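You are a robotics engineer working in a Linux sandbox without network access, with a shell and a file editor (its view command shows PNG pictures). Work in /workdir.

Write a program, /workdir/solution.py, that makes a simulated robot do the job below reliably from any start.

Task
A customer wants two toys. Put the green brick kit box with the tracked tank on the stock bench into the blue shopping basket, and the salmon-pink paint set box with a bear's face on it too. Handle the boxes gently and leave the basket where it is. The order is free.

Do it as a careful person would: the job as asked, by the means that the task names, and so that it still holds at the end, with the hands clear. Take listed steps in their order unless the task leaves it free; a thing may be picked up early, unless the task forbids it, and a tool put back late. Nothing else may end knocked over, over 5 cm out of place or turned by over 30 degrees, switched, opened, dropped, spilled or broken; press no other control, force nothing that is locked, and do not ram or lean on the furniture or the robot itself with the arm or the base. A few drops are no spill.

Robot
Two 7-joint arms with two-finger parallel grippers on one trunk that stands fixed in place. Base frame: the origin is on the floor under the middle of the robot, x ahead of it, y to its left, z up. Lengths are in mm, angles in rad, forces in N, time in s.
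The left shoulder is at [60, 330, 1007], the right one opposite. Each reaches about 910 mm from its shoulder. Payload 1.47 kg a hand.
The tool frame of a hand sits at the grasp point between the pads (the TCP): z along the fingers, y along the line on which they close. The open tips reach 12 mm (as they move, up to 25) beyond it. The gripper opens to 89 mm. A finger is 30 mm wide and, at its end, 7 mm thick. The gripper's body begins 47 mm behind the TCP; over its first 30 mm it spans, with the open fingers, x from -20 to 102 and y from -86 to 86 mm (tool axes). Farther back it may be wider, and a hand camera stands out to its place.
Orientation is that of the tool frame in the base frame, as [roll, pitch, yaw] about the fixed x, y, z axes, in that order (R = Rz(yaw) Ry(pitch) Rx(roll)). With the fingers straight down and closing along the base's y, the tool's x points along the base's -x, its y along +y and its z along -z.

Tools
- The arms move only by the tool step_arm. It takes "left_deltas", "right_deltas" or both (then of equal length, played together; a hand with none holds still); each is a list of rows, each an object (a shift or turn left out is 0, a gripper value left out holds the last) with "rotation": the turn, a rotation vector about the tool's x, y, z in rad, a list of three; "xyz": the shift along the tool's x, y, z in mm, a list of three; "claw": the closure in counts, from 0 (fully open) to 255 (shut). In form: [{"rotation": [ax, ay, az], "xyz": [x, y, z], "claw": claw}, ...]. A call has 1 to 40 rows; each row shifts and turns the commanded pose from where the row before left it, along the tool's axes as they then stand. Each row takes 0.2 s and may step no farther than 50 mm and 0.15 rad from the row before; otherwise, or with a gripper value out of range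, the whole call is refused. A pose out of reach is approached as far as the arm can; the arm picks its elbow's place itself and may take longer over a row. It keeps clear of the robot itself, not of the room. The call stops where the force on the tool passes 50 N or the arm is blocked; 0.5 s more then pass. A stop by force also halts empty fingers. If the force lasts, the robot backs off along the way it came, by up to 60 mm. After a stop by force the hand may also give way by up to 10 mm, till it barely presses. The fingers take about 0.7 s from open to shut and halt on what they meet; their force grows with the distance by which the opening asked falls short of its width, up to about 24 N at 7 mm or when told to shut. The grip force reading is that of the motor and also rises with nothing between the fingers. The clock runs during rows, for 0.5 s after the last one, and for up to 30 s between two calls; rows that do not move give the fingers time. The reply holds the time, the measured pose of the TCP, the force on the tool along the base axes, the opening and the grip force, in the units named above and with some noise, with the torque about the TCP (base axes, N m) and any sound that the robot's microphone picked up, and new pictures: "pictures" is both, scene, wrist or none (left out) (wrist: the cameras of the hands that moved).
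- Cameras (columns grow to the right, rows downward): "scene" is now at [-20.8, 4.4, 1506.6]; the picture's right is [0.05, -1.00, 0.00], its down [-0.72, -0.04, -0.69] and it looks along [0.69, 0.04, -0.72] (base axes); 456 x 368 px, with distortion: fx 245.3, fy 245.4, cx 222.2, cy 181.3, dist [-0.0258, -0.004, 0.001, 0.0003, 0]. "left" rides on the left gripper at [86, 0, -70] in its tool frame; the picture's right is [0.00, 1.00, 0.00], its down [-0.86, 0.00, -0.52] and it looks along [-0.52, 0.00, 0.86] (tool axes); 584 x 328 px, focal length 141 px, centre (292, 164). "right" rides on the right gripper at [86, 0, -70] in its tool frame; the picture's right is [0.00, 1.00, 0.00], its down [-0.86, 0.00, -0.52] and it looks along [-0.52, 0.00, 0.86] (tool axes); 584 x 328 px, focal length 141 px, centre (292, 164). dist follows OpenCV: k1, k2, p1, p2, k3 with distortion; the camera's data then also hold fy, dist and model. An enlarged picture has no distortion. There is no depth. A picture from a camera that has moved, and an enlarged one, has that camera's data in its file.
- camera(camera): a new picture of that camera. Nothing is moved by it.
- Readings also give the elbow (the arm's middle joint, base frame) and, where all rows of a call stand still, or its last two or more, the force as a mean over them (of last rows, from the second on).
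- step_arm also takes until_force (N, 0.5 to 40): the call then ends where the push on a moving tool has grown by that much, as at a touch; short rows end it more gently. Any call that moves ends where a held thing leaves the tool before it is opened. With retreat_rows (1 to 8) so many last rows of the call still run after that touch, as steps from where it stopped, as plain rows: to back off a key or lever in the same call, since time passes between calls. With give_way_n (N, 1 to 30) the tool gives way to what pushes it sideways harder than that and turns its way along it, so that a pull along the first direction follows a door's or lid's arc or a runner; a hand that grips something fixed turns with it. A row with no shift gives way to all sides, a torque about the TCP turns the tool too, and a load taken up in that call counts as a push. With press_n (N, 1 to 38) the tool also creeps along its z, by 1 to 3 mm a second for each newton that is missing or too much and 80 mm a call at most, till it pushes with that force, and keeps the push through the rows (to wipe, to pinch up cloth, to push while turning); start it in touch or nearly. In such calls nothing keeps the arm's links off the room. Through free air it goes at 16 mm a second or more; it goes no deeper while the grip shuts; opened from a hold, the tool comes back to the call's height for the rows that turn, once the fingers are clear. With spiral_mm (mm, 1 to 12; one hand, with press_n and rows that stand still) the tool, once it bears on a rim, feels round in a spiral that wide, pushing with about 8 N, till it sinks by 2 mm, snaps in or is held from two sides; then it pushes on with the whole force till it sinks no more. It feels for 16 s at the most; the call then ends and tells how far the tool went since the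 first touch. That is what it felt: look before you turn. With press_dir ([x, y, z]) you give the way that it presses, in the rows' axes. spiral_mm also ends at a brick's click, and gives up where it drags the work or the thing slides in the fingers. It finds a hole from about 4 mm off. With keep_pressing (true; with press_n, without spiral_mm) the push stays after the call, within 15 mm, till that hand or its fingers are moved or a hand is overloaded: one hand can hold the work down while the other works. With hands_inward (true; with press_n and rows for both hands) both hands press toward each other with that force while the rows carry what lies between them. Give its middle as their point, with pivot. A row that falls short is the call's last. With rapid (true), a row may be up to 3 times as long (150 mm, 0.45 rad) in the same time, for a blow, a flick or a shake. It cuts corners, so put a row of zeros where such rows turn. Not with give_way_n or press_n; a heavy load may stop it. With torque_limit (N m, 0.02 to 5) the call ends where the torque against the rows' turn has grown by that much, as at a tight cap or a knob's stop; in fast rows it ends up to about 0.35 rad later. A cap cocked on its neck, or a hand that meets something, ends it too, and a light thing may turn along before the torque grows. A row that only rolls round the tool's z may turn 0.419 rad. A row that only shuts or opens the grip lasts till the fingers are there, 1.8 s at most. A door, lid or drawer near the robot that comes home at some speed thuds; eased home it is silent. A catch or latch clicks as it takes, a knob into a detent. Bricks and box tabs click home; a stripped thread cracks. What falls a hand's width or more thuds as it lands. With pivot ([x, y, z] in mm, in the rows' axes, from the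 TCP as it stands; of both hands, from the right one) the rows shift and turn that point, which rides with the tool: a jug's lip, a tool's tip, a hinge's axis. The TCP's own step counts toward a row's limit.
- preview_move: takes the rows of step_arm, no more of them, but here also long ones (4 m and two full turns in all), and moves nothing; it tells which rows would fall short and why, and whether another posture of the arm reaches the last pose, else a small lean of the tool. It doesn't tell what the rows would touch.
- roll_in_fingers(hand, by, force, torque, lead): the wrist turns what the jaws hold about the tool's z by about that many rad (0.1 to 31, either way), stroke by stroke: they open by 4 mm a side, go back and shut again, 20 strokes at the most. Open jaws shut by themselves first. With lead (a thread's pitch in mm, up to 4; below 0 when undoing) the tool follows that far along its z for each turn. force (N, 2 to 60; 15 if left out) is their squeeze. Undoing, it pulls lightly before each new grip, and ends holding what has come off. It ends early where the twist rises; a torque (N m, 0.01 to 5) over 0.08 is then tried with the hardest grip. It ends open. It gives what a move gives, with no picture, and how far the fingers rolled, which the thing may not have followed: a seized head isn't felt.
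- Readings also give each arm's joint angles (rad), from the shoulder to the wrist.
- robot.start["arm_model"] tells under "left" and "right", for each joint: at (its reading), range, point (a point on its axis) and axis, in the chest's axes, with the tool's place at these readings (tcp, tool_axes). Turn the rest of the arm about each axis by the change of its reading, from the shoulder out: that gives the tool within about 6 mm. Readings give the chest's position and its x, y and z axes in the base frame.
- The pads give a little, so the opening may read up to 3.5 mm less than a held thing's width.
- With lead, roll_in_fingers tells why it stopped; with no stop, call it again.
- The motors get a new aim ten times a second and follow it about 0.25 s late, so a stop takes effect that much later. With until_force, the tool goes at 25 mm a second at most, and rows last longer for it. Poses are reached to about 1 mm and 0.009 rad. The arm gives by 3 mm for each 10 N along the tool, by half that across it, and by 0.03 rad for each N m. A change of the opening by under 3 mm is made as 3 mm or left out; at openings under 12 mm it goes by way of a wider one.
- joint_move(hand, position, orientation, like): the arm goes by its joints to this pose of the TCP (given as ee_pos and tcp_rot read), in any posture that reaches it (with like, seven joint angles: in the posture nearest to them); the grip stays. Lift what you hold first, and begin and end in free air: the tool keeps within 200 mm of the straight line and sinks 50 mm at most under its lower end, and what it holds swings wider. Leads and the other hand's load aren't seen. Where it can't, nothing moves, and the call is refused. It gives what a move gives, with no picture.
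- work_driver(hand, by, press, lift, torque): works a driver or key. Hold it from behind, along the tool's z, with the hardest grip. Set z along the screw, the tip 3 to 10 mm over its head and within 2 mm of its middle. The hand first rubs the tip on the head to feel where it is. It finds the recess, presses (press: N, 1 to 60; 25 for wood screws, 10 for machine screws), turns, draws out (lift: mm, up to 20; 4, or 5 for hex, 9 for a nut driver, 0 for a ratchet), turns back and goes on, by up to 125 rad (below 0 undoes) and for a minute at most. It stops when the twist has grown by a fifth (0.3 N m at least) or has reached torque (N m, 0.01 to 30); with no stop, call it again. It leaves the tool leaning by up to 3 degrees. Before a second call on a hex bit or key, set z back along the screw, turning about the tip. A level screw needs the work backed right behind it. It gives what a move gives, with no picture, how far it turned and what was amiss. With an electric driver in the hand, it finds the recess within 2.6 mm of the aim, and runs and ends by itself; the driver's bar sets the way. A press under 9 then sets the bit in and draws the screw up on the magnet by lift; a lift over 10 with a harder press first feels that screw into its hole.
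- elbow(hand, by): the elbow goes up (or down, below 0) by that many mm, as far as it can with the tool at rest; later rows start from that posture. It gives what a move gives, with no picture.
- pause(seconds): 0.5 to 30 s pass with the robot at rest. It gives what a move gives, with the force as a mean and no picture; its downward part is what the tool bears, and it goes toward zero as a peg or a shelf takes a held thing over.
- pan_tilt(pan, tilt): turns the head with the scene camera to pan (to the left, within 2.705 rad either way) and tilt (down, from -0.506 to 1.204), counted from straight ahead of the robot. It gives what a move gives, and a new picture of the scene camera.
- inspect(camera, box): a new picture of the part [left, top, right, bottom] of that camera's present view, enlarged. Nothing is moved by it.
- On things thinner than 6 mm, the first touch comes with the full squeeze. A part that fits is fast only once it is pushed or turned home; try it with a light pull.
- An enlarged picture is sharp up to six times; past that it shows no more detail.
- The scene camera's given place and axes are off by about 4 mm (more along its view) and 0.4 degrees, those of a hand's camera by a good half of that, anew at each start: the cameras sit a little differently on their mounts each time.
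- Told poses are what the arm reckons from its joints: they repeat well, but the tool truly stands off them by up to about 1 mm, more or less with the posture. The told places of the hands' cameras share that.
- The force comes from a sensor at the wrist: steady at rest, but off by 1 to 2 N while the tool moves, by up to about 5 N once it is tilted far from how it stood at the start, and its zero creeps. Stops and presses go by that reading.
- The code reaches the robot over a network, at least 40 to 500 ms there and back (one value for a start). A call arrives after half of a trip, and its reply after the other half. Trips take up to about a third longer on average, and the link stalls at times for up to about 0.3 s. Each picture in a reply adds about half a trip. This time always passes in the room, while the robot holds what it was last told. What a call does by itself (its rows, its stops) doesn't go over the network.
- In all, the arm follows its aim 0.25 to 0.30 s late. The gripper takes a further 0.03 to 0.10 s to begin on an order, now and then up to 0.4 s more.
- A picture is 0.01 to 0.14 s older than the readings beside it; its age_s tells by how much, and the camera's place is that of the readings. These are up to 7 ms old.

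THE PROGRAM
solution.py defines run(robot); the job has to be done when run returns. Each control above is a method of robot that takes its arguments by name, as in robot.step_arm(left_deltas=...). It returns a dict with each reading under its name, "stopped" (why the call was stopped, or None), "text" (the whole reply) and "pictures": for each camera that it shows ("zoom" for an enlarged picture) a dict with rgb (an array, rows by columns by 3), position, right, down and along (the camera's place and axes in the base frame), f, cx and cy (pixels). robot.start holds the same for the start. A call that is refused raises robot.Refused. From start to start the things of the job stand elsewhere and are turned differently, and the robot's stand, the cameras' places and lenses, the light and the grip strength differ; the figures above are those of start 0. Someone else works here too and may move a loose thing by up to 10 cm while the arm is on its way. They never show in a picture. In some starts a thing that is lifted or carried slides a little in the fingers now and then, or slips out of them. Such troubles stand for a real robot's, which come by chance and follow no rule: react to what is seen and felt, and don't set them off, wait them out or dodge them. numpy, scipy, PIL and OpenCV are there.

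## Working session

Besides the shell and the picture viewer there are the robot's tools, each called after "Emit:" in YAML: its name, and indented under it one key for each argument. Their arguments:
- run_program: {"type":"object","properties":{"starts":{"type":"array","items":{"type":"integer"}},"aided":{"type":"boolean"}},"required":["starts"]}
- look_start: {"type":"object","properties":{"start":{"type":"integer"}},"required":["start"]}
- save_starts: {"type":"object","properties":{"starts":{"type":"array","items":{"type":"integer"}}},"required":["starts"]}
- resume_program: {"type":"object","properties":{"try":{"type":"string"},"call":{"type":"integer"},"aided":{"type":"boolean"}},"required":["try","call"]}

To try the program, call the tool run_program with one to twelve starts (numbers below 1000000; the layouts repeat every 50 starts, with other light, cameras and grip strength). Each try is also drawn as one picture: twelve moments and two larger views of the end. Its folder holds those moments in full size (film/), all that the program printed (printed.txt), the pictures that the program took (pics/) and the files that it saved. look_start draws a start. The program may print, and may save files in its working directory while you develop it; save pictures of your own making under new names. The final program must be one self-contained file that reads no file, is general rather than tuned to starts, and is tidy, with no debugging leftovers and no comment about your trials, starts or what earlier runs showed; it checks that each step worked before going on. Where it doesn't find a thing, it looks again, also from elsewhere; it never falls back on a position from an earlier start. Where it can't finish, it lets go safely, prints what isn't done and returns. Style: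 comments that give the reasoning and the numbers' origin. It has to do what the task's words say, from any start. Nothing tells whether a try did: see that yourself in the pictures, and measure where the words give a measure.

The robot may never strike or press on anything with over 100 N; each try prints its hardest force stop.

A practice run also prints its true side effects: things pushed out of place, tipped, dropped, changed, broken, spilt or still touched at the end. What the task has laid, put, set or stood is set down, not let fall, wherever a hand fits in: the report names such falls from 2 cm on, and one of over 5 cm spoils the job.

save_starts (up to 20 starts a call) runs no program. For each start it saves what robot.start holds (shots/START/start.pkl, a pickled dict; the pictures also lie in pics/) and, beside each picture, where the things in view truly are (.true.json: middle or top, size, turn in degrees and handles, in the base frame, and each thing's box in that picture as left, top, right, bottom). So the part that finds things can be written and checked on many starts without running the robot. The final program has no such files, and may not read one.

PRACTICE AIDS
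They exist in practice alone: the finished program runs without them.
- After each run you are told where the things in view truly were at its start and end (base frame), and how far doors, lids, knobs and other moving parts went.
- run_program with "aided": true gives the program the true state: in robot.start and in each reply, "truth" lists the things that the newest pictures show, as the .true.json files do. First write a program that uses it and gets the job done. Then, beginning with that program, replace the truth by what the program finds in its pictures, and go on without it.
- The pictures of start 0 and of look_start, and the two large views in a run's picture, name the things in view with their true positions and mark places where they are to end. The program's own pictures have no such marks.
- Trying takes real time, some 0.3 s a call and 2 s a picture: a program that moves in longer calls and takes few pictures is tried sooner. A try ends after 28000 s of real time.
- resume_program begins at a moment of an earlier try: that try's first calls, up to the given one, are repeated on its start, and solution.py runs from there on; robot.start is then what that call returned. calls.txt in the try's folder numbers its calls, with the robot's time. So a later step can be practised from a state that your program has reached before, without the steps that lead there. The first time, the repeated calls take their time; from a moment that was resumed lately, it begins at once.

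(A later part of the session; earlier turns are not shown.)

```bash
cd /workdir; cat dev/p_job.py
```

```text
# ---------------------------------------------------------------------------
# Moving
# ---------------------------------------------------------------------------
PAD_CORNERS = np.array([[-15., 0., 18.], [15., 0., 18.]])      # in the tool frame, at a box's width
PARK_JOINTS = [-.6, -.6, 0, 1.9, 0, 1.4, -.6]       # elbow up, all joints far from their stops


class Trouble(Exception):
    """A step didn't work; the bench has to be looked over anew."""


class Impasse(Trouble):
    """There is no step to take, unless a new look shows things differently."""


def rows_through(start, path, step, swing):
    """step_arm's rows for straight moves through the poses of a path."""
    rows, at = [], start
    for goal in path:
        rotvec = Rotation.from_matrix(at.R.T @ goal.R).as_rotvec()
        count = int(max(np.linalg.norm(goal.p - at.p) / step, np.linalg.norm(rotvec) / swing)) + 1
        for k in range(count):
            axes = at.R @ turn(rotvec * k / count)
            rows.append({"xyz": ((goal.p - at.p) @ axes / count).tolist(), "rotation": (rotvec / count).tolist()})
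        at = goal
    return rows


def glide(start, goal, hand, count=6):
    """Tool poses from start to goal that turn the way round on which the last joint has no stop."""
    def split(tool):
        back = -tool.R[:, 2]
        lean = np.cross(UP, back) / np.sinc(np.arccos(np.clip(back[2], -1, 1)) / np.pi)
        level = Pose(tool.p, turn(-lean) @ tool.R)
        outward = np.arctan2(*(tool.p - SHOULDER[hand])[1::-1])
        return np.concatenate([tool.p, lean, [outward + wrap(level.yaw - outward)]])

    x = np.linspace(split(start), split(goal), count + 1)[1:]
    return Pose(x[:, :3], turn(x[:, 3:6]) @ yawed(x[:, 6]) @ FLIP)


def viewpoint(target, hand):
    """A pose from which the hand's camera looks down on a place, as steeply as the reach allows."""
    toward = (target - SHOULDER[hand]) * [1, 1, 0]
    # The camera sits 86 ahead of the TCP and looks 31 degrees back from the fingers.
    tool = Pose(np.append(target[:2], RIM_Z + 200), pointing(np.arctan2(toward[1], toward[0]), .7))
    return drawn_in(tool.shifted(-50 * unit(toward)), hand)


class Body:
    """The robot, with its latest readings."""

    def __init__(self, robot):
        self.robot, self.now = robot, robot.start
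        # At the start all three cameras see the bare bench.
        self.wood = {name: View(picture).wood for name, picture in robot.start["pictures"].items()}

    def tool(self, hand):
        R = Rotation.from_euler("xyz", self.now[hand + "_tcp_rot"]).as_matrix()
        return Pose(np.array(self.now[hand + "_ee_pos"], float), R)

    def look(self, camera):
        return View(self.robot.camera(camera=camera)["pictures"][camera], self.wood.get(camera))

    def look_with_head(self, pan=0., tilt=.75):
        self.now = self.robot.pan_tilt(pan=pan, tilt=tilt)
        return View(self.now["pictures"]["scene"], self.wood.get("scene"))

    def look_from_above(self, place, hand=None):
        hand = hand or nearer_hand(place)
        self.park(OTHER_HAND[hand])
        self.travel(hand, viewpoint(place, hand))
        return self.look(hand)

    def look_from_side(self, hand, tool):
        """A list with the view from a low pose; empty if the hand doesn't get there."""
        if tool is None or not self.travel(hand, drawn_in(over(tool), hand)):
            return []
        self.move(hand, [tool], until_force=4)
        view = self.look(hand)
        self.rise(hand)
        return [view]

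    def move(self, hand, path, step=40., swing=.12, **options):
        """Follows the path; tells whether the tool got to its end."""
        for rows in batches(rows_through(self.tool(hand), path, step, swing), 40):
            self.now = self.robot.step_arm(**{hand + "_deltas": rows}, **options)
            if self.now["stopped"]:
                return False
        return np.linalg.norm(self.tool(hand).p - path[-1].p) < 6

    def reaches(self, hand, path):
        """Whether the arm could follow the path; nothing moves."""
        rows = rows_through(self.tool(hand), path, 1000., np.pi)
        return "fall short" not in self.robot.preview_move(**{hand + "_deltas": rows})["text"]

    def fingers(self, hand, opening):
        claw = round(255 * max(1 - opening / FULL_OPENING, 0))
        self.now = self.robot.step_arm(**{hand + "_deltas": [{"claw": claw}]})

    def load(self, hand):
        return -self.now[hand + "_wrist_force"][2]

    def grips(self, hand, box, spare=6.):
        return -6 < self.now[hand + "_grip_width"] - box.size[1] < spare

    def travel(self, hand, goal):
        """Takes the empty hand to a pose, over the top of everything; open, for shut fingers block its camera."""
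        if self.now[hand + "_grip_width"] < FULL_OPENING - 3:
            self.fingers(hand, FULL_OPENING)
        way = glide(self.tool(hand), drawn_in(over(goal), hand), hand)
        return self.move(hand, [drawn_in(pose, hand) for pose in way] + [goal])

    def withdraw(self, hand):
        """Takes the fingers off whatever is between them, the way they came, and up."""
        start = self.tool(hand)
        if start.p[2] < CLEAR_Z - 10:
            self.move(hand, [drawn_in(backed_off(start, 60.), hand)], step=15.)
            self.rise(hand)

    def rise(self, hand):
        self.move(hand, [drawn_in(over(self.tool(hand)), hand)])

    def park(self, hand):
        """Takes the hand out to the side, where the head sees past it."""
        goal = Pose(np.array([330., np.copysign(520., SHOULDER[hand][1]), 1270.]), pointing(0., .4))
        if np.linalg.norm(self.tool(hand).p - goal.p) < 10:
            return
        self.withdraw(hand)
        if self.tool(hand).p[2] < CLEAR_Z + 60:
            self.travel(hand, goal)
        try:
            self.now = self.robot.joint_move(hand=hand, position=goal.p.tolist(), like=PARK_JOINTS,
                                             orientation=Rotation.from_matrix(goal.R).as_euler("xyz").tolist())
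        except self.robot.Refused:
            self.travel(hand, goal)

    def park_both(self):
        for hand in SHOULDER:
            self.park(hand)


# ---------------------------------------------------------------------------
# The job
# ---------------------------------------------------------------------------
TOYS = (BRICK_KIT, PAINT_SET)       # the long box first: it has the fewer places in the basket
ROUNDS = 21                         # steps with one toy before it is given up
LOOKOUTS = np.array([[x, y, BENCH_Z] for y in (-350., 350.) for x in (400., 800.)])


def apart(box, other):
    """How far a box's corners are from those of the other; a half turn makes no difference."""
    return np.linalg.norm(box.corners[:, None] - other.corners, axis=-1).min(1).max()


class Job:
    def __init__(self, robot):
        self.body = Body(robot)
        self.basket = None
        self.boxes = {}
        self.rounds_left = dict.fromkeys(TOYS, ROUNDS)

    def run(self):
        """Looks, takes one step with the next toy, and looks again, till both are seen in the basket."""
        while True:
            self.survey()
            toy = self.next_toy()
            if toy is None:
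                break
            self.rounds_left[toy] -= 1
            try:
                self.advance(toy)
            except Trouble as trouble:
                print("Looking again:", trouble)
                if isinstance(trouble, Impasse):
                    self.rounds_left[toy] -= ROUNDS // 3
        self.body.park_both()
        for toy in self.missing():
            print(f"Not done: the {toy.name} is not in the basket.")

    def advance(self, toy):
        if toy not in self.boxes:
            raise Impasse(f"the {toy.name if self.basket else 'basket'} isn't in sight")
        box, obstacles = self.boxes[toy], [self.basket] + self.others(toy)
        if box.stands and box.size[2] == toy.size[2] and any(picks_of(box, hand, obstacles) for hand in SHOULDER):
            self.deliver(toy)
        else:
            self.help_up(box)

    def next_toy(self):
        return next((toy for toy in self.missing() if self.rounds_left[toy] > 0), None)

    def missing(self):
        return [toy for toy in TOYS if toy not in self.boxes or not self.basket.holds(self.boxes[toy])]

    def others(self, toy):
        return [box for box in self.boxes.values() if box.toy is not toy]

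    def survey(self):
        """Finds the basket and the boxes anew: with the head, then from above the basket and the next box."""
        body = self.body
        hand = "right" if self.next_toy() is BRICK_KIT else "left"
        self.boxes = {}
        for pan in (0., .5, -.5):
            body.park_both()
            views = [body.look_with_head(pan)]
            self.basket = find_basket(views[0])
            if self.basket:
                views.append(body.look_from_above(self.basket.pose.p, hand))
                self.basket = find_basket(views[1])
            if self.basket:
                break
        else:
            return
        self.find(TOYS, views)
        toy = self.next_toy()
        if toy in self.boxes:
            self.find([toy], views + [body.look_from_above(self.boxes[toy].middle)])
        if toy and toy not in self.boxes:
            self.find([toy], views + [body.look_from_above(place) for place in LOOKOUTS])

    def find(self, toys, views):
        found = {**self.boxes, **{toy: find_box(views, toy, self.basket) for toy in toys}}
        self.boxes = {toy: box for toy, box in found.items() if box}

    def help_up(self, box):
        """One step toward standing a box free and on its proper side; one that can't be turned goes in as it is."""
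        hand = nearer_hand(box.middle)
        obstacles = [replace(self.basket, solid=True)] + self.others(box.toy)
        # From over the bench, so that the cupboard's wooden front isn't taken for its top.
        views = [self.body.look_from_above(np.array([430., box.middle[1], BENCH_Z]))]
        if not box.stands:
            # From above, its slope may be mistaken by 10 degrees.
            views += self.body.look_from_side(hand, side_viewpoint(box, hand, obstacles))
            box = refit_fallen(views, box, self.basket)
        surroundings = obstacles, *bench_around(views[0], box)
        if box.lies:
            self.stand_up(as_slab(box), *surroundings)
        elif paths := next(filter(None, (rightings(footed, hand, *surroundings) for footed in footings(box))), None):
            self.swing(hand, box, paths)
        elif box.stands:
            self.deliver(box.toy)
        else:
            raise Impasse(f"the {box.toy.name} leans where the fingers don't get round it")

    def stand_up(self, slab, obstacles, edge, clutter):
        """One step with a box that lies flat: a push toward the bench's edge, or raising it there."""
        raising = {hand: raising_costs(slab.size, slab.pose, hand, edge) for hand in SHOULDER}
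        pushing = {hand: best_push(slab, hand, obstacles, edge, clutter) for hand in SHOULDER}
        hand = min(SHOULDER, key=lambda hand: min(raising[hand], pushing[hand][1]))
        path, cost = pushing[hand]
        self.body.park(OTHER_HAND[hand])
        if raising[hand] < cost:
            box, path = swing_up(slab, hand, obstacles)
            self.swing(hand, box, [path])
        elif path is not None:
            self.push(hand, path)
        else:
            raise Impasse(f"the {slab.toy.name} lies where it can't be stood up")

    def push(self, hand, path):
        body = self.body
        if not body.travel(hand, path[0]):
            raise Trouble("the hand didn't get over the fallen box")
        body.fingers(hand, PUSH_OPENING)
        if not body.move(hand, [path[2]], until_force=4):
            # The fingers reach 30 down the box's side, so they can also push from just above a flat thing.
            early = body.tool(hand).p[2] - path.p[2, 2]
            if early > 15:
                raise Impasse("the fingers don't get down behind the fallen box")
            path = path.shifted((early + 5) * UP)
            body.move(hand, [path[2]])
        slid = body.move(hand, list(path[3:-2]), until_force=8)      # a box slides at 2 N
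        body.move(hand, [body.tool(hand).shifted(path.p[-1] - path.p[-3])], until_force=8)
        if not slid:
            raise Trouble("the fallen box doesn't slide")

    def reach_round(self, hand, paths):
        """Brings the open fingers round a fallen box; returns the first of the paths for which that works."""
        body = self.body
        for path in paths:
            aside = drawn_back(path[0])
            if not (body.travel(hand, drawn_in(over(aside), hand)) and body.reaches(hand, [aside, *path])):
                body.park(hand)
                continue
            if body.move(hand, [aside], until_force=4):
                body.move(hand, [path[0]], until_force=4)
                # A touch within 8 of the grip still leaves two thirds of the pads on the box.
                if np.linalg.norm(body.tool(hand).p - path.p[0]) < 8:
                    return path
                body.move(hand, [aside], step=15.)
            body.rise(hand)
        raise Impasse("the fingers don't get round the fallen box")

    def swing(self, hand, box, paths):
        """Grips a fallen box, takes it along one of the paths, and sets it down."""
        body = self.body
        path = self.reach_round(hand, paths)
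        body.fingers(hand, 0.)
        # The stop allows for the box's weight and for the 5 N by which a tilted wrist's reading may be off.
        gently = {"step": 15., "swing": .06, "until_force": 15}
        # Askew, the fingers stay up to 20 wider until the box can turn between them.
        raised = body.grips(hand, box, 20.) and body.move(hand, list(path[1:]), **gently)
        if raised:
            body.move(hand, [path[-1].shifted(-35 * UP)], until_force=6)
        elif body.grips(hand, box, 20.):
            behind = np.linalg.norm(path.place(PAD_CORNERS) - body.tool(hand).place(PAD_CORNERS), axis=(1, 2)).argmin()
            body.move(hand, list(path[:max(behind, 1)][::-1]), **gently)
        body.fingers(hand, FULL_OPENING)
        if not raised:
            body.move(hand, [drawn_back(body.tool(hand))], step=15.)
            body.rise(hand)
            raise Trouble("the fallen box didn't come up")

    def deliver(self, toy):
        plan = self.approach(toy)
        pick = plan.pick
        carry = Carry(self.body, pick, replace(self.boxes[toy], pose=pick.pose), self.basket)
        try:
            carry.lift()
            carry.cross(plan.pose, plan.shape)
            self.check_basket(pick.hand)
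            carry.set_down(plan.pose, plan.shape)
        except Trouble:
            carry.put_back()
            raise
        self.boxes[toy] = replace(carry.box, pose=plan.pose)

    def approach(self, toy):
        """Brings the open fingers astride the box; returns the plan for it."""
        body = self.body
        for _ in range(4):
            box = self.boxes[toy]
            plan = best_plan(box, self.basket, self.others(toy))
            if plan is None:
                raise Impasse(f"the {toy.name} can't be brought into the basket from where it is")
            hand, grip = plan.pick.hand, plan.pick.pose @ plan.pick.hold
            body.park(OTHER_HAND[hand])
            if not body.travel(hand, drawn_in(backed_off(grip, 110.), hand)):
                raise Trouble("the hand didn't get over the box")
            # From here the hand's camera tells the box's place to about 3 mm.
            views = [body.look(hand)]
            seen, _ = refit_box(views, box, self.basket, 25., .2)
            if agreement(views, seen, self.basket) < IN_SIGHT:
                raise Trouble(f"the {toy.name} is no longer where it was")
            self.boxes[toy] = seen
            if apart(seen, box) < 5:
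                break
        else:
            raise Trouble(f"the {toy.name} doesn't stay in one place")
        if abs(wrap(2 * (plan.pick.pose.yaw - box.pose.yaw))) < .1:
            body.fingers(hand, box.size[1] + PICK_GAP)
        if not (body.move(hand, [drawn_in(backed_off(grip, 65.), hand)]) and body.move(hand, [grip], until_force=4)):
            raise Trouble("the fingers met something on their way down")
        views = [body.look(hand)]
        if agreement(views, box, self.basket) < IN_SIGHT:
            raise Trouble(f"the {toy.name} is not between the fingers")
        return plan

    def check_basket(self, hand):
        points = np.concatenate([handle_points(self.body.look(camera)) for camera in ("scene", hand)])
        _, here = fit_handles(points, self.basket.pose, 10., .03)
        _, elsewhere = fit_handles(points, self.basket.pose, 110., .6)
        if elsewhere > 1.2 * here:
            raise Trouble("the basket has been moved")


class Carry:
    """One box on its way in one hand."""

    def __init__(self, body, pick, box, basket):
        self.body, self.pick, self.hand, self.basket = body, pick, pick.hand, basket
        self.box, self.hold = box, pick.hold
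        self.first_sight = None
        self.has_crossed = False

    def held(self):
        return replace(self.box, pose=self.body.tool(self.hand) @ self.hold.inverse())

    def column(self, spot, shape):
        return column(self.box.size, spot[None], SHAPES[[shape]], self.hand)[0, 0]

    def stations_below(self, way):
        return 1 + np.searchsorted(way.p[1:-1, 2], self.held().pose.p[2])

    def follow(self, poses, **options):
        """Takes the box through these poses; tells whether it got to the last."""
        arrived = self.body.move(self.hand, list(poses @ self.hold), **options)
        if not self.body.grips(self.hand, self.box):
            raise Trouble(f"the {self.box.toy.name} slipped out")
        return arrived

    def check_grip(self):
        """Sees how the box has slid in the fingers since they shut on it; under 6 mm is the fit's own noise."""
        tool = self.body.tool(self.hand)
        seen = refit_held(self.body.look(self.hand), self.held(), tool, self.basket)
        sight = seen.pose.inverse() @ tool
        if self.first_sight is None:
            self.first_sight = sight
        hold = sight @ self.first_sight.inverse() @ self.pick.hold
        if apart(replace(seen, pose=tool @ hold.inverse()), self.held()) > 6:
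            self.hold = hold

    def lift(self):
        """Grips the box, feels its weight 15 mm up, and takes it to the top of its column."""
        body, hand, toy = self.body, self.hand, self.box.toy
        unloaded = body.load(hand)
        body.fingers(hand, 0.)
        if not body.grips(hand, self.box):
            body.fingers(hand, FULL_OPENING)
            raise Trouble(f"the fingers missed the {toy.name}")
        self.check_grip()
        way = self.column(self.pick.pose, self.pick.shape)
        self.follow(way[:1].shifted(15 * UP), step=8.)
        # The reading may be 1 N off, so a third of the weight tells.
        if body.load(hand) - unloaded < toy.weight / 3 or not self.follow(way[1:], step=25.):
            raise Trouble(f"the {toy.name} didn't come up")
        self.check_grip()
        # The pads begin 25 or more down the box. With under 15 left, one more slide would lose it.
        if self.box.size[2] - self.hold.place(PAD_CORNERS)[:, 2].min() < 15:
            raise Trouble(f"the {toy.name} has slid to the fingers' ends")

    def cross(self, spot, shape):
        """Takes the box to the top of a spot's column, with its lowest corner above the rim."""
        self.has_crossed = True
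        top = self.column(spot, shape)[-1]
        poses = glide(self.body.tool(self.hand), top @ self.hold, self.hand) @ self.hold.inverse()
        if not self.follow(resting(self.box.size, poses.p, CARRY_Z, poses.R), step=30., swing=.08):
            raise Trouble(f"the {self.box.toy.name} didn't get over its place")
        self.check_grip()

    def set_down(self, spot, shape):
        """Lowers the box till it is felt to stand, and lets go; if it doesn't stand, it goes up again."""
        way = self.column(spot, shape)[np.r_[0, :len(STATIONS)]]
        way.p[0, 2] -= 40       # a station under the floor, so that it is the touch that ends the move
        early = np.inf
        for _ in range(3):
            self.follow(way[:self.stations_below(way)][::-1], until_force=5)
            before, early = early, self.held().corners[:, 2].min() - spot.p[2]
            # An early touch may be one of the sloping wall; from there another push goes on down.
            if early < 8 or early > before - 3:
                break
        # A box that has slid on the way down stands early, by 35 mm at the most: the pads' depth.
        if not self.body.now["stopped"] or early > 35:
            self.follow(way[self.stations_below(way):], step=25.)
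            raise Trouble(f"the {self.box.toy.name} didn't come to stand")
        self.let_go()

    def let_go(self):
        self.body.fingers(self.hand, self.box.size[1] + RELEASE_GAP)
        self.body.withdraw(self.hand)

    def put_back(self):
        """After trouble: a box that is still held goes back to where it stood, or else straight down."""
        body, hand = self.body, self.hand
        try:
            if body.grips(hand, self.box):
                if self.has_crossed:
                    self.cross(self.pick.pose, self.pick.shape)
                self.set_down(self.pick.pose, self.pick.shape)
        except Trouble:
            if body.grips(hand, self.box):
                height = self.held().corners[:, 2].min() - BENCH_Z
                body.move(hand, [body.tool(hand).shifted(-(height + 40) * UP)], until_force=5)
                self.let_go()
        body.withdraw(hand)


def run(robot):
    Job(robot).run()
```

```bash
cd /workdir; cat dev/p_raise.py; cat dev/out.sh dev/lg2.sh
```

```text
# ---------------------------------------------------------------------------
# Planning for a box that has fallen flat
#
# Lying, it is too wide for the gripper. So the open fingers push it along the
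# bench until its outer front corner juts over the edge. There the hand takes
# that corner from the side and swings the box up.
# ---------------------------------------------------------------------------
CORNER_INSET = np.array([18., 20.])     # from the corner to the TCP: the pads lie wholly on the box
# The hand at the edge is turned so far toward the bench that its body stays in front of
# it, and dips so far that its camera stays above it.
SIDE_YAW, SIDE_DIP = .17, .12
PUSHER = np.array([-15., 0., -10.])     # in the tool frame: where the fingers' flanks meet a box's top edge
PUSH_OPENING = 60.                      # wide enough to steer the box, narrow enough to pass by the basket
PUSH_HALF = PUSH_OPENING / 2 + 11       # to a finger's outside, with 4 to spare
# Stances: the hand may tilt, and stand aside from the push, which acts anywhere between the two fingers.
PUSH_TILTS, PUSH_ASIDE = np.repeat(np.radians([0, 20, 35, 50]), 3), np.tile([0., -24., 24.], 4)
# The fingers come down 20 behind the box, push it through its stations, and go straight up.
PUSH_DETOUR = np.array([[20, 20, 20] + [0] * 7, [0] * 10, [200, 100] + [0] * 6 + [100, 200]])
EFFORT_LIMIT = 45.                      # dearer plans would shove other goods about


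def as_slab(box):
    """A lying box as a low upright one, whose x and y lie along the bench."""
    return Box(box.toy, box.size[[0, 2, 1]], upright(*box.middle[:2], BENCH_Z, box.pose.yaw))


def corner_grips(size, poses, hand):
    """For poses of a slab: how far it is turned outward, its sides ahead and across, and where to grip it."""
    side = np.sign(SHOULDER[hand][1])
    quarters = np.round(poses.yaw / (np.pi / 2)).astype(int)
    yaw = poses.yaw - quarters * np.pi / 2
    sides = np.stack([size[quarters % 2], size[1 - quarters % 2]], -1)
    corner = (sides / 2 - CORNER_INSET) * [-1, side]
    place = poses.p + (yawed(yaw)[..., :2] @ corner[..., None])[..., 0] + size[2] / 2 * UP
    return side * yaw, sides, Pose(place, yawed(side * SIDE_YAW) @ turn([side * (SIDE_DIP - np.pi / 2), 0, 0]) @ FLIP)


def fold_cost(tool, hand):
    """Folded to less than 228 with the hand down at the bench, the arm meets its own mount."""
    return .5 * gap_cost((arm_span(tool, hand) - 220) / 2)


def crossing_cost(tool, hand):
    """The other arm, parked, takes up the 330 around its shoulder."""
    return gap_cost(np.linalg.norm((tool.p - SHOULDER[OTHER_HAND[hand]])[..., :2], axis=-1) - 330)


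def raising_costs(size, poses, hand, edge):
    """What it costs to raise a slab from these poses."""
    outward, sides, tool = corner_grips(size, poses, hand)
    # The lower finger's linkage, 22 to each side, has to pass in front of the edge, while the
    # box's middle stays well behind it.
    cost = gap_cost(2 * (edge - 22 - tool.p[..., 0])) + gap_cost(poses.p[..., 0] - edge - 22)
    cost += fold_cost(tool, hand) + crossing_cost(tool, hand)
    # A box that stands lower than 190 would take the hand down between the wall and the other box.
    cost += 20 * (sides[..., 1] < 190)
    # Turned outward by more than 0.5 rad, the box would be in the way of the hand's camera.
    return cost + gap_cost(100 * (.54 - outward)) / 2 + gap_cost(100 * (outward + .4)) / 2


def swing_up(slab, hand, obstacles):
    """The box as it will stand, and the tool's poses from the lying box up to there."""
    outward, (length, height), grip = corner_grips(slab.size, slab.pose, hand)
    side, size = np.sign(SHOULDER[hand][1]), np.array([length, slab.size[2], height])
    hold = Pose(np.array([CORNER_INSET[0] - length / 2, 0, height - CORNER_INSET[1]]), pointing(0., SIDE_YAW - outward))
    # On its way up the box also slides back onto the bench, as far as there is room.
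    ends = upright(slab.pose.p[0] + np.array([70., 35., 0.]), slab.pose.p[1], BENCH_Z, np.full(3, side * outward))
    end = ends[np.argmax(np.minimum(clearance(ends.place(box_points(size, (5, 2, 4))), obstacles), 30))]
    share = np.linspace(0, 1, 9)[:, None]
    R = end.R @ turn((1 - share) * [side * (SIDE_DIP - np.pi / 2), 0, 0])
    poses = on_bench(size, slab.pose.p + share ** 2 * (end.p - slab.pose.p), R)
    # It hovers by as much as the grip may be shallower than meant.
    return Box(slab.toy, size, end), stacked([grip, *poses.shifted((4 + 14 * np.sin(share * np.pi / 2)) * UP) @ hold])


def pushes(size, lengths):
    """Pushes that a slab follows: its poses on the way, the fingers' places on it for each stance, and the effort."""
    face, drift, lever, length = (grid.ravel() for grid in np.meshgrid(
        np.arange(4), [-.3, -.15, 0, .15, .3], np.linspace(-1, 1, 7), lengths))
    depth, breadth = size[face % 2] / 2, size[1 - face % 2] / 2
    # The push may point 0.3 rad off square without slipping. It turns the slab by its
    # lever about the middle, against the friction at the ends.
    room = breadth - PUSH_HALF      # both fingers have to be on the face
    offset = lever * room
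    swing = (offset - depth * np.tan(drift)) / depth ** 2 * length
    swings = swing[:, None] * STATIONS
    chords = length[:, None] * STATIONS * np.sinc(swings / 2 / np.pi)
    heading = (face * np.pi / 2 + drift)[:, None] + swings / 2
    ways = upright(-chords * np.cos(heading), -chords * np.sin(heading), 0., swings)
    across = np.clip(offset + PUSH_ASIDE[:, None], -room, room).T
    faces = upright(0., 0., np.full(len(face), size[2]), face * np.pi / 2)
    fingers = faces[:, None] @ upright(depth[:, None], across, 0., 0 * across)
    efforts = 5 + length / 100 + 3 * np.abs(drift) + 2 * np.abs(swing)
    gentle = np.abs(swing) < .8
    return ways[gentle], fingers[gentle], efforts[gentle]


def push_costs(slab, ways, fingers, hand, obstacles, clutter):
    """The cost of each way of the slab in its best stance, and the tool's poses for it."""
    outline = box_points(slab.size, (5, 5, 2))
    gaps = clearance(ways.place(outline), obstacles)
    costs = .3 * gap_cost(gaps[:, 1:].min(1) + np.maximum(14 - gaps[:, 0], 0))
    # Small things on the bench are in the way by the area that the slab or the fingers would sweep.
    swept = beyond_outline(ways[:, 1:].inverse().place(clutter), slab.size[:2] / 2 + 5) < 0
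    costs += .5 * swept.any(1).sum(1)
    stations = ways[:, None, [0, 0, 0, 1, 2, 3, 4, 5, 5, 5]]
    contact = stations @ fingers[:, :, None] @ upright(*PUSH_DETOUR, np.zeros(10))
    under_fingers = beyond_outline(contact[:, :, 2].inverse().place(clutter) - [10, 0, 0], [25, PUSH_HALF]) < 0
    R = pointing(0., PUSH_TILTS)
    tool = contact @ Pose(-R @ PUSHER, R)[:, None]
    spheres = hand_spheres(PUSH_OPENING)
    gap = np.minimum(clearance(tool.place(spheres[:, :3]), obstacles, spheres[:, 3]),
                     clearance(forearm_points(tool, hand), obstacles, 55.))
    arm = reach_cost(tool, hand) + twist_cost(tool.p, tool.yaw, hand) + crossing_cost(tool, hand)
    stances = (arm + .5 * gap_cost(gap)).max(-1)
    stances += .15 * under_fingers.sum(-1) + PUSH_TILTS + np.abs(PUSH_ASIDE) / 12
    return costs + stances.min(1), tool[np.arange(len(stances)), stances.argmin(1)]


def best_push(slab, hand, obstacles, edge, clutter):
    """The first of up to two pushes after which a slab can be raised, as the tool's poses, and the whole cost."""
    ways, fingers, efforts = pushes(slab.size, [15, 30, 50, 80, 120, 180, 260, 340])
    firsts = [(0., slab.pose, None)]
    for chosen in batches(np.arange(len(ways)), 50):
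        moved = slab.pose @ ways[chosen]
        costs, tools = push_costs(slab, moved, fingers[chosen], hand, obstacles, clutter)
        costs += efforts[chosen] + gap_cost(moved.p[:, -1, 0] - edge - 22)
        firsts += [(costs[k], moved[k, -1], tools[k]) for k in np.flatnonzero(np.isfinite(costs))]
    ways, fingers, efforts = pushes(slab.size, np.arange(10, 560, 8))
    best = None, EFFORT_LIMIT
    for cost, start, path in sorted(firsts, key=lambda first: first[0]):
        totals = cost + efforts + raising_costs(slab.size, start @ ways[:, -1], hand, edge)
        chosen = np.argsort(totals)[:min(60, (totals < best[1]).sum())]
        if len(chosen):
            costs, tools = push_costs(slab, start @ ways[chosen], fingers[chosen], hand, obstacles, clutter)
            costs += totals[chosen]
            if costs.min() < best[1]:
                best = tools[costs.argmin()] if path is None else path, costs.min()
    return best


# ---------------------------------------------------------------------------
# Planning for a box that leans, is hemmed in, or stands on the wrong side
#
# The hand takes it by whichever edge is free, rolls it up onto its foot and
# slides it to a free place on the bench. On the way it may give it a quarter
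# turn: the two boxes go in side by side only at about the same height, or the
# hand that sets the lower one down would meet the higher.
# ---------------------------------------------------------------------------
# How much of the roll, of the way and of the turn is done at each station: the turn begins where there is room.
ROLL_DONE, WAY_DONE, TURN_DONE = np.clip([np.arange(11) / 4, np.arange(11) / 7, np.arange(-4, 7) / 6], 0, 1)
HOVER = 15.         # over the bench: more than the error of the grip, and no height to fall from
# The open fingers still fit round a box with the hand turned by so much about its x or z.
# That keeps its wide body off the bench and the basket.
ASKEW = np.array([(x, 0, z) for x in np.linspace(-.36, .36, 7) for z in (-.25, 0, .25)])


@dataclass
class Clutter:
    """The flat things on the bench, as points under them; the highest blister pack measures 46."""
    points: np.ndarray

    def distance(self, points):
        aside, _ = KDTree(self.points[:, :2]).query(points[..., :2], distance_upper_bound=100)
        return np.maximum(aside, points[..., 2] - BENCH_Z - 46)


def footings(box):
    """The same box with its frame in each narrow side that it may come to stand on: the lowest, or nearly so."""
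    axes = box.pose.R @ turn(np.outer(np.arange(4), [0, np.pi / 2, 0]))
    for k in np.argsort(-axes[:, 2, 2]):
        size = box.size[::-1] if k % 2 else box.size
        if axes[k, 2, 2] > axes[:, 2, 2].max() - .2:
            yield Box(box.toy, size, Pose(box.middle - axes[k, :, 2] * size[2] / 2, axes[k]))


def edge_holds(box):
    """Holds all round the box's narrow sides, from each direction in its plane, with the camera on either side."""
    u, v, tilt, flip = (grid.ravel() for grid in np.meshgrid(
        np.linspace(-1, 1, 5), np.linspace(-1, 1, 5), np.radians(np.arange(0, 360, 15)), [0, np.pi]))
    reach = box.size[[0, 2]] / 2 - CORNER_INSET
    holds = Pose(np.stack([u * reach[0], 0 * u, box.size[2] / 2 + v * reach[1]], -1), pointing(0., tilt) @ yawed(flip))
    spheres = hand_spheres(FULL_OPENING)
    return holds[clearance((box.pose @ holds).place(spheres[:, :3]), [box], spheres[:, 3]) > 4]


def drawn_back(grip):
    """The pose from which the fingers come onto a fallen box, along their own length."""
    return grip.shifted(-65 * grip.R[..., 2])


def over(tool):
    """The pose, raised until the hand passes over everything."""
    return tool.shifted(np.maximum(CLEAR_Z - tool.p[..., 2:], 0) * UP)


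def arm_costs(tools, hand):
    twist = twist_cost(tools.p, heading(tools), hand)
    return reach_cost(tools, hand) + fold_cost(tools, hand) + crossing_cost(tools, hand) + twist


def room_costs(tools, hand, obstacles):
    """What its nearness to the bench and to the obstacles costs the open hand."""
    spheres = hand_spheres(FULL_OPENING)
    points = tools.place(spheres[:, :3])
    gap = np.min([clearance(points, obstacles, spheres[:, 3]), (points[..., 2] - spheres[:, 3]).min(-1) - BENCH_Z,
                  clearance(forearm_points(tools, hand), obstacles, 55.)], 0)
    return .5 * gap_cost(gap)


def side_viewpoint(box, hand, obstacles):
    """The easiest pose from which the hand's camera sees a fallen box from low down; None if there is none."""
    R = pointing(np.radians(np.arange(0, 360, 15)), 1.15)
    ahead = unit(R[..., 2] * [1, 1, 0])
    nearest = ((box.corners - box.middle) @ ahead.T).min(0)
    tools = Pose(np.append(box.middle[:2], BENCH_Z + 90) + ahead * (nearest[:, None] - 110), R)
    descents = Pose(np.linspace(tools.p, over(tools).p, 5), R)
    costs = arm_costs(tools, hand) + room_costs(descents, hand, obstacles).max(0)
    return tools[costs.argmin()] if costs.min() < 8 else None


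def takings(box, hand, obstacles, clutter):
    """The cheapest holds that the hand can come onto: each one's cost, the hold, and how far askew it begins."""
    holds, spheres = edge_holds(box), hand_spheres(FULL_OPENING)
    grip = box.pose @ holds[:, None] @ Pose(0 * ASKEW, turn(ASKEW))
    aside = drawn_back(grip)
    tools = Pose(np.concatenate([np.linspace(grip.p, aside.p, 3), np.linspace(aside.p, over(aside).p, 5)[1:]]), grip.R)
    points = tools.place(spheres[:, :3])
    costs = arm_costs(grip, hand) + room_costs(tools, hand, obstacles).max(0) + 25 * (ASKEW ** 2).sum(1)
    costs += np.where(clearance(points, [box], spheres[:, 3]).min(0) < 0, np.inf, 0)
    # Most of a pack is flat card, so the hand may come 10 into its outline.
    costs += .4 * gap_cost(clearance(points[:3], [Clutter(clutter)], spheres[:, 3]).min(0) + 14)
    best = costs.min(1)
    return [(best[k], holds[k], ASKEW[costs[k].argmin()]) for k in np.argsort(best)[:60] if best[k] < EFFORT_LIMIT]


def righting_ways(box, edge):
    """Ways to places on the box's side of the bench: its poses, its track, and whether it ends on the wrong side."""
    foot, wrong = box.pose.p[:2], box.size[2] != box.toy.size[2]
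    x, y, swivel, quarters = (grid.reshape(-1, 1) for grid in np.meshgrid(
        np.append(edge + np.arange(130, 450, 60), max(foot[0], edge + 130)),
        np.append(np.copysign(np.arange(150, 450, 50), foot[1]), foot[1]),
        np.linspace(-1.5, 1.5, 7), [-1, 0, 1] if wrong else [0]))
    xy = foot + WAY_DONE[:, None] * (np.stack([x, y], -1) - foot)
    tracks = upright(xy[..., 0], xy[..., 1], BENCH_Z, box.pose.yaw + swivel * WAY_DONE)
    lean = Rotation.from_matrix(yawed(-box.pose.yaw) @ box.pose.R).as_rotvec()
    R = tracks.R @ turn(np.outer(1 - ROLL_DONE, lean))
    turned = R @ turn(np.multiply.outer(quarters * TURN_DONE, [0, np.pi / 2, 0]))
    ways = on_bench(box.size, xy + R[..., :2, 2] * box.size[2] / 2, turned)
    heights = (box.corners[:, 2].min() - BENCH_Z) * (1 - WAY_DONE) + HOVER * (WAY_DONE > 0)
    return ways.shifted(np.outer(heights, UP)), tracks, wrong & (quarters[:, 0] == 0)


def rightings(box, hand, obstacles, edge, clutter):
    """The few cheapest ways to stand a box free, each with another hold, as the tool's poses from the grip on."""
    ways, tracks, unturned = righting_ways(box, edge)
    gaps = clearance(ways.place(box_points(box.size, (5, 2, 4))), obstacles)
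    base = gap_cost(gaps[:, 1:].min(1) + np.maximum(14 - gaps[:, 0], 0)) + gap_cost(gaps[:, -1] / 2 - 6)
    # What a leaning box rests on is hidden under it, away from its foot.
    under = box.pose.place(box_points(box.size, (15, 1, 11)))
    things = np.concatenate([clutter, under[np.abs(tracks[0, 0].local(under)[:, 1]) > box.size[1] + 10]])
    swept = beyond_outline(tracks[:, 1:].inverse().place(things), [box.size.max() / 2 + 20, box.size[1]]) < 0
    base += .5 * swept.any(1).sum(1) + np.linalg.norm(tracks.p[:, -1] - tracks.p[:, 0], axis=1) / 100
    # A leaning box may leave its quarter turn for the next step.
    base += np.where(unturned, np.inf if box.stands else 15, 0)
    ways, base, choices = ways[base < EFFORT_LIMIT], base[base < EFFORT_LIMIT], []
    for cost, hold, askew in takings(box, hand, obstacles, clutter) if len(ways) else []:
        tools = ways @ hold @ Pose(np.zeros(3), turn(np.outer(1 - ROLL_DONE, askew)))
        # Held far from its middle, the box sags; and a hand that ends level has its arm down at the bench.
        sag = np.linalg.norm((tools.p - ways.place(UP[None] * box.size / 2)[..., 0, :])[:, -1, :2], axis=1)
        costs = cost + base + (sag * box.toy.weight / 250) ** 2 + 6 * (1 + tools.R[:, -1, 2, 2])
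        costs += arm_costs(tools, hand).max(1)
        chosen = np.argsort(costs)[:100]
        costs = costs[chosen] + room_costs(tools[chosen, 1:], hand, obstacles).max(1)
        choices.append((costs.min(), tools[chosen[costs.argmin()]]))
    return [path for cost, path in sorted(choices, key=lambda choice: choice[0])[:8] if cost < EFFORT_LIMIT]
#!/bin/bash
for d in $(ls -dv runs/$1*); do echo "== $d"; grep -E "^(OUT|STAGED|Traceback)|Error" $d/printed.txt | sed -E 's/\.0\b//g; s/ +/ /g' | cut -c1-230; done
#!/bin/bash
# log from the n-th staging on
awk -v n=$2 '/^STAGED/{c++} c==n' $(ls -d runs/$1*)/printed.txt | grep -v "handles\|agree\|look_from_above\|park<\|^SURVEY" | sed -E "s/ el \[[^]]*\]//; s/\('shopp'[^)]*\),? ?//; s/\('craft'[^)]*1010.0\),? ?//;s/; the commanded pose is now the measured one//; s/\.0\b//g; s/ +/ /g; s/<advance[<a-z_]*//" | uniq | cut -c1-150 | head -${3:-26}
```

Emit:
run_program:
  starts: [1022,1024,1029,1033,1038,1040]
  aided: true

```text
start 1022: the program ran to its end; ended at 579 s after 116 calls; force stops 0; side effects: none; picture: runs/072_start1022/film.png
truly, at the start (base frame, mm): brick kit box middle [681.0, -223.0, 900.0], turned -7.0 degrees; shopping basket middle [650.0, 0.0, 908.0], turned 0.0 degrees; craft kit box middle [848.0, 262.0, 905.0], turned 68.0 degrees; left basket handle middle [484.0, 0.0, 1021.0], turned to -0.0 degrees (shut 0.0, open 97.0)
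truly, at the end (base frame, mm): brick kit box middle [704.0, -217.0, 900.0], turned -6.0 degrees; shopping basket middle [651.0, 2.0, 908.0], turned 0.0 degrees; craft kit box middle [848.0, 262.0, 905.0], turned 68.0 degrees
truly, parts that move: left basket handle turns from 0 (shut) to 97 (open) degrees: -0 at the start, -0 to -0 on the way, -0 at the end; right basket handle turns from 0 (shut) to 97 (open) degrees: -0 at the start, -0 to -0 on the way, -0 at the end

start 1024: the program ran to its end; ended at 471 s after 96 calls; force stops 0; side effects: none; picture: runs/072_start1024/film.png
truly, at the start (base frame, mm): brick kit box middle [467.0, -378.0, 900.0], turned 158.0 degrees; shopping basket middle [836.0, -31.0, 908.0], turned -174.0 degrees; craft kit box middle [567.0, 251.0, 905.0], turned -31.0 degrees; right basket handle middle [671.0, -47.0, 1021.0], turned to -0.0 degrees (shut 0.0, open 97.0)
truly, at the end (base frame, mm): brick kit box middle [485.0, -509.0, 857.0], turned 174.0 degrees; shopping basket middle [836.0, -31.0, 908.0], turned -174.0 degrees; craft kit box middle [567.0, 251.0, 905.0], turned -31.0 degrees
truly, parts that move: right basket handle turns from 0 (shut) to 97 (open) degrees: -0 at the start, -0 to -0 on the way, -0 at the end; left basket handle turns from 0 (shut) to 97 (open) degrees: -0 at the start, -0 to -0 on the way, -0 at the end

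start 1029: the program ran to its end; ended at 1672 s after 376 calls; force stops 0; side effects: basket was pushed out of place; craft kit box was let fall 5 cm into its place; picture: runs/072_start1029/film.png
truly, at the start (base frame, mm): brick kit box middle [423.0, -291.0, 900.0], turned 10.0 degrees; shopping basket middle [644.0, 26.0, 908.0], turned -3.0 degrees; craft kit box middle [531.0, 328.0, 905.0], turned -112.0 degrees; left basket handle middle [478.0, 35.0, 1021.0], turned to -0.0 degrees (shut 0.0, open 97.0)
truly, at the end (base frame, mm): brick kit box middle [692.0, -10.0, 903.0], turned -10.0 degrees; shopping basket middle [700.0, 28.0, 908.0], turned -11.0 degrees; craft kit box middle [480.0, 312.0, 905.0], turned -138.0 degrees
truly, parts that move: left basket handle turns from 0 (shut) to 97 (open) degrees: -0 at the start, -0 to 15.1 on the way, -0 at the end; right basket handle turns from 0 (shut) to 97 (open) degrees: -0 at the start, -0 to -0 on the way, -0 at the end; scanner power switch turns from 8 (shut) to -8 (open) degrees: -8 at the start, -8 to -8 on the way, -8 at the end; top bench drawer unit drawer slides from 0 (shut) to 475 (open) mm: 0 at the start, 0 to 0 on the way, 0 at the end; second bench drawer unit drawer slides from 0 (shut) to 475 (open) mm: 0 at the start, 0 to 0 on the way, 0 at the end; third bench drawer unit drawer slides from 0 (shut) to 475 (open) mm: 0 at the start, 0 to 0 on the way, 0 at the end

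start 1033: the program ran to its end; ended at 1056 s after 243 calls; force stops 0; side effects: kit tank on the floor; pipe green was pushed out of place; picture: runs/072_start1033/film.png
truly, at the start (base frame, mm): brick kit box middle [824.0, -322.0, 900.0], turned 149.0 degrees; shopping basket middle [650.0, -50.0, 908.0], turned 0.0 degrees; craft kit box middle [736.0, 321.0, 905.0], turned 143.0 degrees; left basket handle middle [484.0, -50.0, 1021.0], turned to -0.0 degrees (shut 0.0, open 97.0)
truly, at the end (base frame, mm): brick kit box middle [188.0, -366.0, 30.0], turned -84.0 degrees; shopping basket middle [650.0, -50.0, 908.0], turned 0.0 degrees; craft kit box middle [736.0, 321.0, 905.0], turned 143.0 degrees
truly, parts that move: left basket handle turns from 0 (shut) to 97 (open) degrees: -0 at the start, -0 to -0 on the way, -0 at the end; right basket handle turns from 0 (shut) to 97 (open) degrees: -0 at the start, -0 to -0 on the way, -0 at the end; scanner power switch turns from 8 (shut) to -8 (open) degrees: -8 at the start, -8 to -8 on the way, -8 at the end

start 1038: the program ran to its end; ended at 993 s after 234 calls; force stops 0; side effects: hand pink was pushed out of place; picture: runs/072_start1038/film.png
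truly, at the start (base frame, mm): brick kit box middle [631.0, -358.0, 900.0], turned 154.0 degrees; shopping basket middle [700.0, -100.0, 908.0], turned 0.0 degrees; craft kit box middle [892.0, 207.0, 905.0], turned -168.0 degrees; left basket handle middle [534.0, -100.0, 1021.0], turned to -0.0 degrees (shut 0.0, open 97.0)
truly, at the end (base frame, mm): brick kit box middle [550.0, -330.0, 849.0], turned 177.0 degrees; shopping basket middle [700.0, -100.0, 908.0], turned 0.0 degrees; craft kit box middle [892.0, 207.0, 905.0], turned -168.0 degrees
truly, parts that move: left basket handle turns from 0 (shut) to 97 (open) degrees: -0 at the start, -0 to -0 on the way, -0 at the end; right basket handle turns from 0 (shut) to 97 (open) degrees: -0 at the start, -0 to -0 on the way, -0 at the end; left bench cupboard door turns from 0 (shut) to 108 (open) degrees: 0 at the start, 0 to 0 on the way, 0 at the end

start 1040: the program ran to its end; ended at 1029 s after 248 calls; force stops 0; side effects: none; picture: runs/072_start1040/film.png
truly, at the start (base frame, mm): brick kit box middle [577.0, -337.0, 900.0], turned 2.0 degrees; shopping basket middle [556.0, 48.0, 908.0], turned 160.0 degrees; craft kit box middle [597.0, 394.0, 905.0], turned 135.0 degrees; right basket handle middle [399.0, 103.0, 1021.0], turned to -0.0 degrees (shut 0.0, open 97.0); sticky hand toy middle [455.0, -470.0, 814.0], turned -90.0 degrees
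truly, at the end (base frame, mm): brick kit box middle [541.0, 19.0, 903.0], turned -19.0 degrees; shopping basket middle [556.0, 48.0, 908.0], turned 161.0 degrees; craft kit box middle [603.0, 355.0, 905.0], turned 105.0 degrees
truly, parts that move: right basket handle turns from 0 (shut) to 97 (open) degrees: -0 at the start, -0 to -0 on the way, -0 at the end; left basket handle turns from 0 (shut) to 97 (open) degrees: -0 at the start, -0 to -0 on the way, -0 at the end; top bench drawer unit drawer slides from 0 (shut) to 475 (open) mm: 0 at the start, 0 to 0 on the way, 0 at the end; second bench drawer unit drawer slides from 0 (shut) to 475 (open) mm: 0 at the start, 0 to 0 on the way, 0 at the end
```

```bash
cd /workdir; dev/out.sh 072
```

```text
== runs/072_start1022
OUT staging failed Trouble('the brick kit box slipped out')
STAGED packs green ([705, -221, 900], -5, 0) seen [ 702.3 -217.1 900. ] yaw -4.8 tilt 0 h200
OUT ok packs green [] ([705, -221, 900], -5, 0) basket moved [0. 0.]
OUT staging failed Trouble("the brick kit box didn't come up")
STAGED packs green ([705, -220, 900], -5, 0) seen [ 701.7 -216.6 900. ] yaw -5.4 tilt 0 h200
OUT ok packs green [] ([705, -220, 900], -5, 0) basket moved [0. 0.]
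OUT staging failed Trouble("the brick kit box didn't come up")
STAGED wall green ([704, -217, 900], -6, 0) seen [ 701.6 -213.6 900. ] yaw -5.6 tilt 0 h200
OUT ok wall green [] ([704, -217, 900], -6, 0) basket moved [0. 1.]
OUT staging failed Trouble('the fingers met something on their way down')
STAGED wall salmon ([848, 262, 905], 68, 0) seen [850.6 261.3 905. ] yaw 68.5 tilt 0 h210
OUT ok wall salmon [] ([848, 262, 905], 68, 0) basket moved [1. 2.]
OUT staging failed Trouble('the fingers met something on their way down')
STAGED side salmon ([848, 262, 905], 68, 0) seen [851.4 261.9 905. ] yaw 68.5 tilt 0 h210
OUT ok side salmon [] ([848, 262, 905], 68, 0) basket moved [1. 2.]
== runs/072_start1024
STAGED packs green ([485, -499, 861], 179, 90) seen [ 486.3 -501. 859.7] yaw -89.8 tilt 77 h280
OUT BAD packs green ["leans77: fallen box didn't come up", "leans80:fingers don't get round it", "leans106:fingers don't get round it", "leans101:fingers don't get round it"] ([485, -509, 857], 174, 90) basket moved [0. 0.]
== runs/072_start1029
STAGED packs green ([570, -424, 867], 15, 75) seen [ 566.9 -419. 876.6] yaw 17.1 tilt 59 h200
OUT ok packs green ['leans59'] ([544, -328, 900], 16, 0) basket moved [0. 0.]
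STAGED packs green ([565, -423, 864], 23, 74) seen [ 560. -418.1 868.5] yaw 24 tilt 66 h200
OUT ok packs green ['leans66'] ([560, -332, 900], 23, 0) basket moved [0. 0.]
STAGED wall green ([500, -267, 900], 39, 0) seen [ 501.2 -267. 900. ] yaw 38.4 tilt 0 h200
OUT ok wall green [] ([500, -267, 900], 39, 0) basket moved [0. 0.]
STAGED wall salmon ([588, 269, 826], -109, 90) seen [587.5 269. 826.5] yaw 70.5 tilt 90 h210
OUT ok wall salmon ['flat', 'flat', "flat: fallen box didn't come up", 'flat:t get round the fallen box', 'flat', 'flat'] ([374, 289, 905], -161, 180) basket moved [41. 12.]
STAGED wall salmon ([482, 311, 880], 73, 90) seen [480.8 310.9 880. ] yaw -17.4 tilt 0 h160
OUT ok wall salmon ['stands'] ([480, 312, 905], -138, 180) basket moved [56. 2.]
== runs/072_start1033
STAGED packs green ([601, -447, 860], 154, 79) seen [ 600.7 -447.4 864.8] yaw -25.6 tilt 68 h200
OUT ok packs green ['leans68:t get round the fallen box', "leans71: fallen box didn't come up", "leans72: fallen box didn't come up", 'leans105'] ([425, -349, 900], -159, 0) basket moved [0. 0.]
STAGED packs green ([538, -471, 870], -165, 88) seen [ 542.7 -475.9 857.3] yaw 12.4 tilt 73 h200
OUT BAD packs green ["leans73: fallen box didn't come up"] ([188, -366, 30], -84, 90) basket moved [0. 0.]
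== runs/072_start1038
STAGED packs green ([517, -515, 856], -173, 74) seen [ 512.8 -507.8 864.5] yaw 6.5 tilt 69 h200
OUT ok packs green ['leans69'] ([504, -415, 900], -172, 0) basket moved [0. 0.]
STAGED packs green ([512, -520, 854], -179, 76) seen [ 507.9 -513.2 862.2] yaw 0.6 tilt 70 h200
OUT BAD packs green ["leans70: fallen box didn't come up", "leans69: fallen box didn't come up", "leans70: fallen box didn't come up", "leans74: fallen box didn't come up", "leans105: fallen box didn't come up", "leans76: fallen b
== runs/072_start1040
STAGED packs green ([497, -435, 867], 6, 68) seen [ 500.1 -433.7 873.7] yaw 5.4 tilt 62 h200
OUT ok packs green ['leans62'] ([488, -343, 900], 6, 0) basket moved [0. 0.]
STAGED packs green ([543, -425, 864], 12, 71) seen [ 543.8 -418.8 879.1] yaw 10.4 tilt 57 h200
OUT ok packs green ['leans57'] ([522, -333, 900], 12, 0) basket moved [0. 0.]
STAGED wall green ([507, -221, 900], 6, 0) seen [ 509.5 -222.4 900. ] yaw 6.3 tilt 0 h200
OUT ok wall green [] ([507, -221, 900], 6, 0) basket moved [0. 0.]
STAGED wall salmon ([508, 370, 905], 151, 0) seen [505.8 368.6 905. ] yaw -28.9 tilt 0 h210
OUT ok wall salmon [] ([508, 370, 905], 151, 0) basket moved [0. 0.]
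STAGED wall salmon ([550, 356, 880], 108, 90) seen [547. 355.5 880. ] yaw 19.3 tilt 0 h160
OUT ok wall salmon ['stands'] ([603, 355, 905], 105, 180) basket moved [0. 0.]
```

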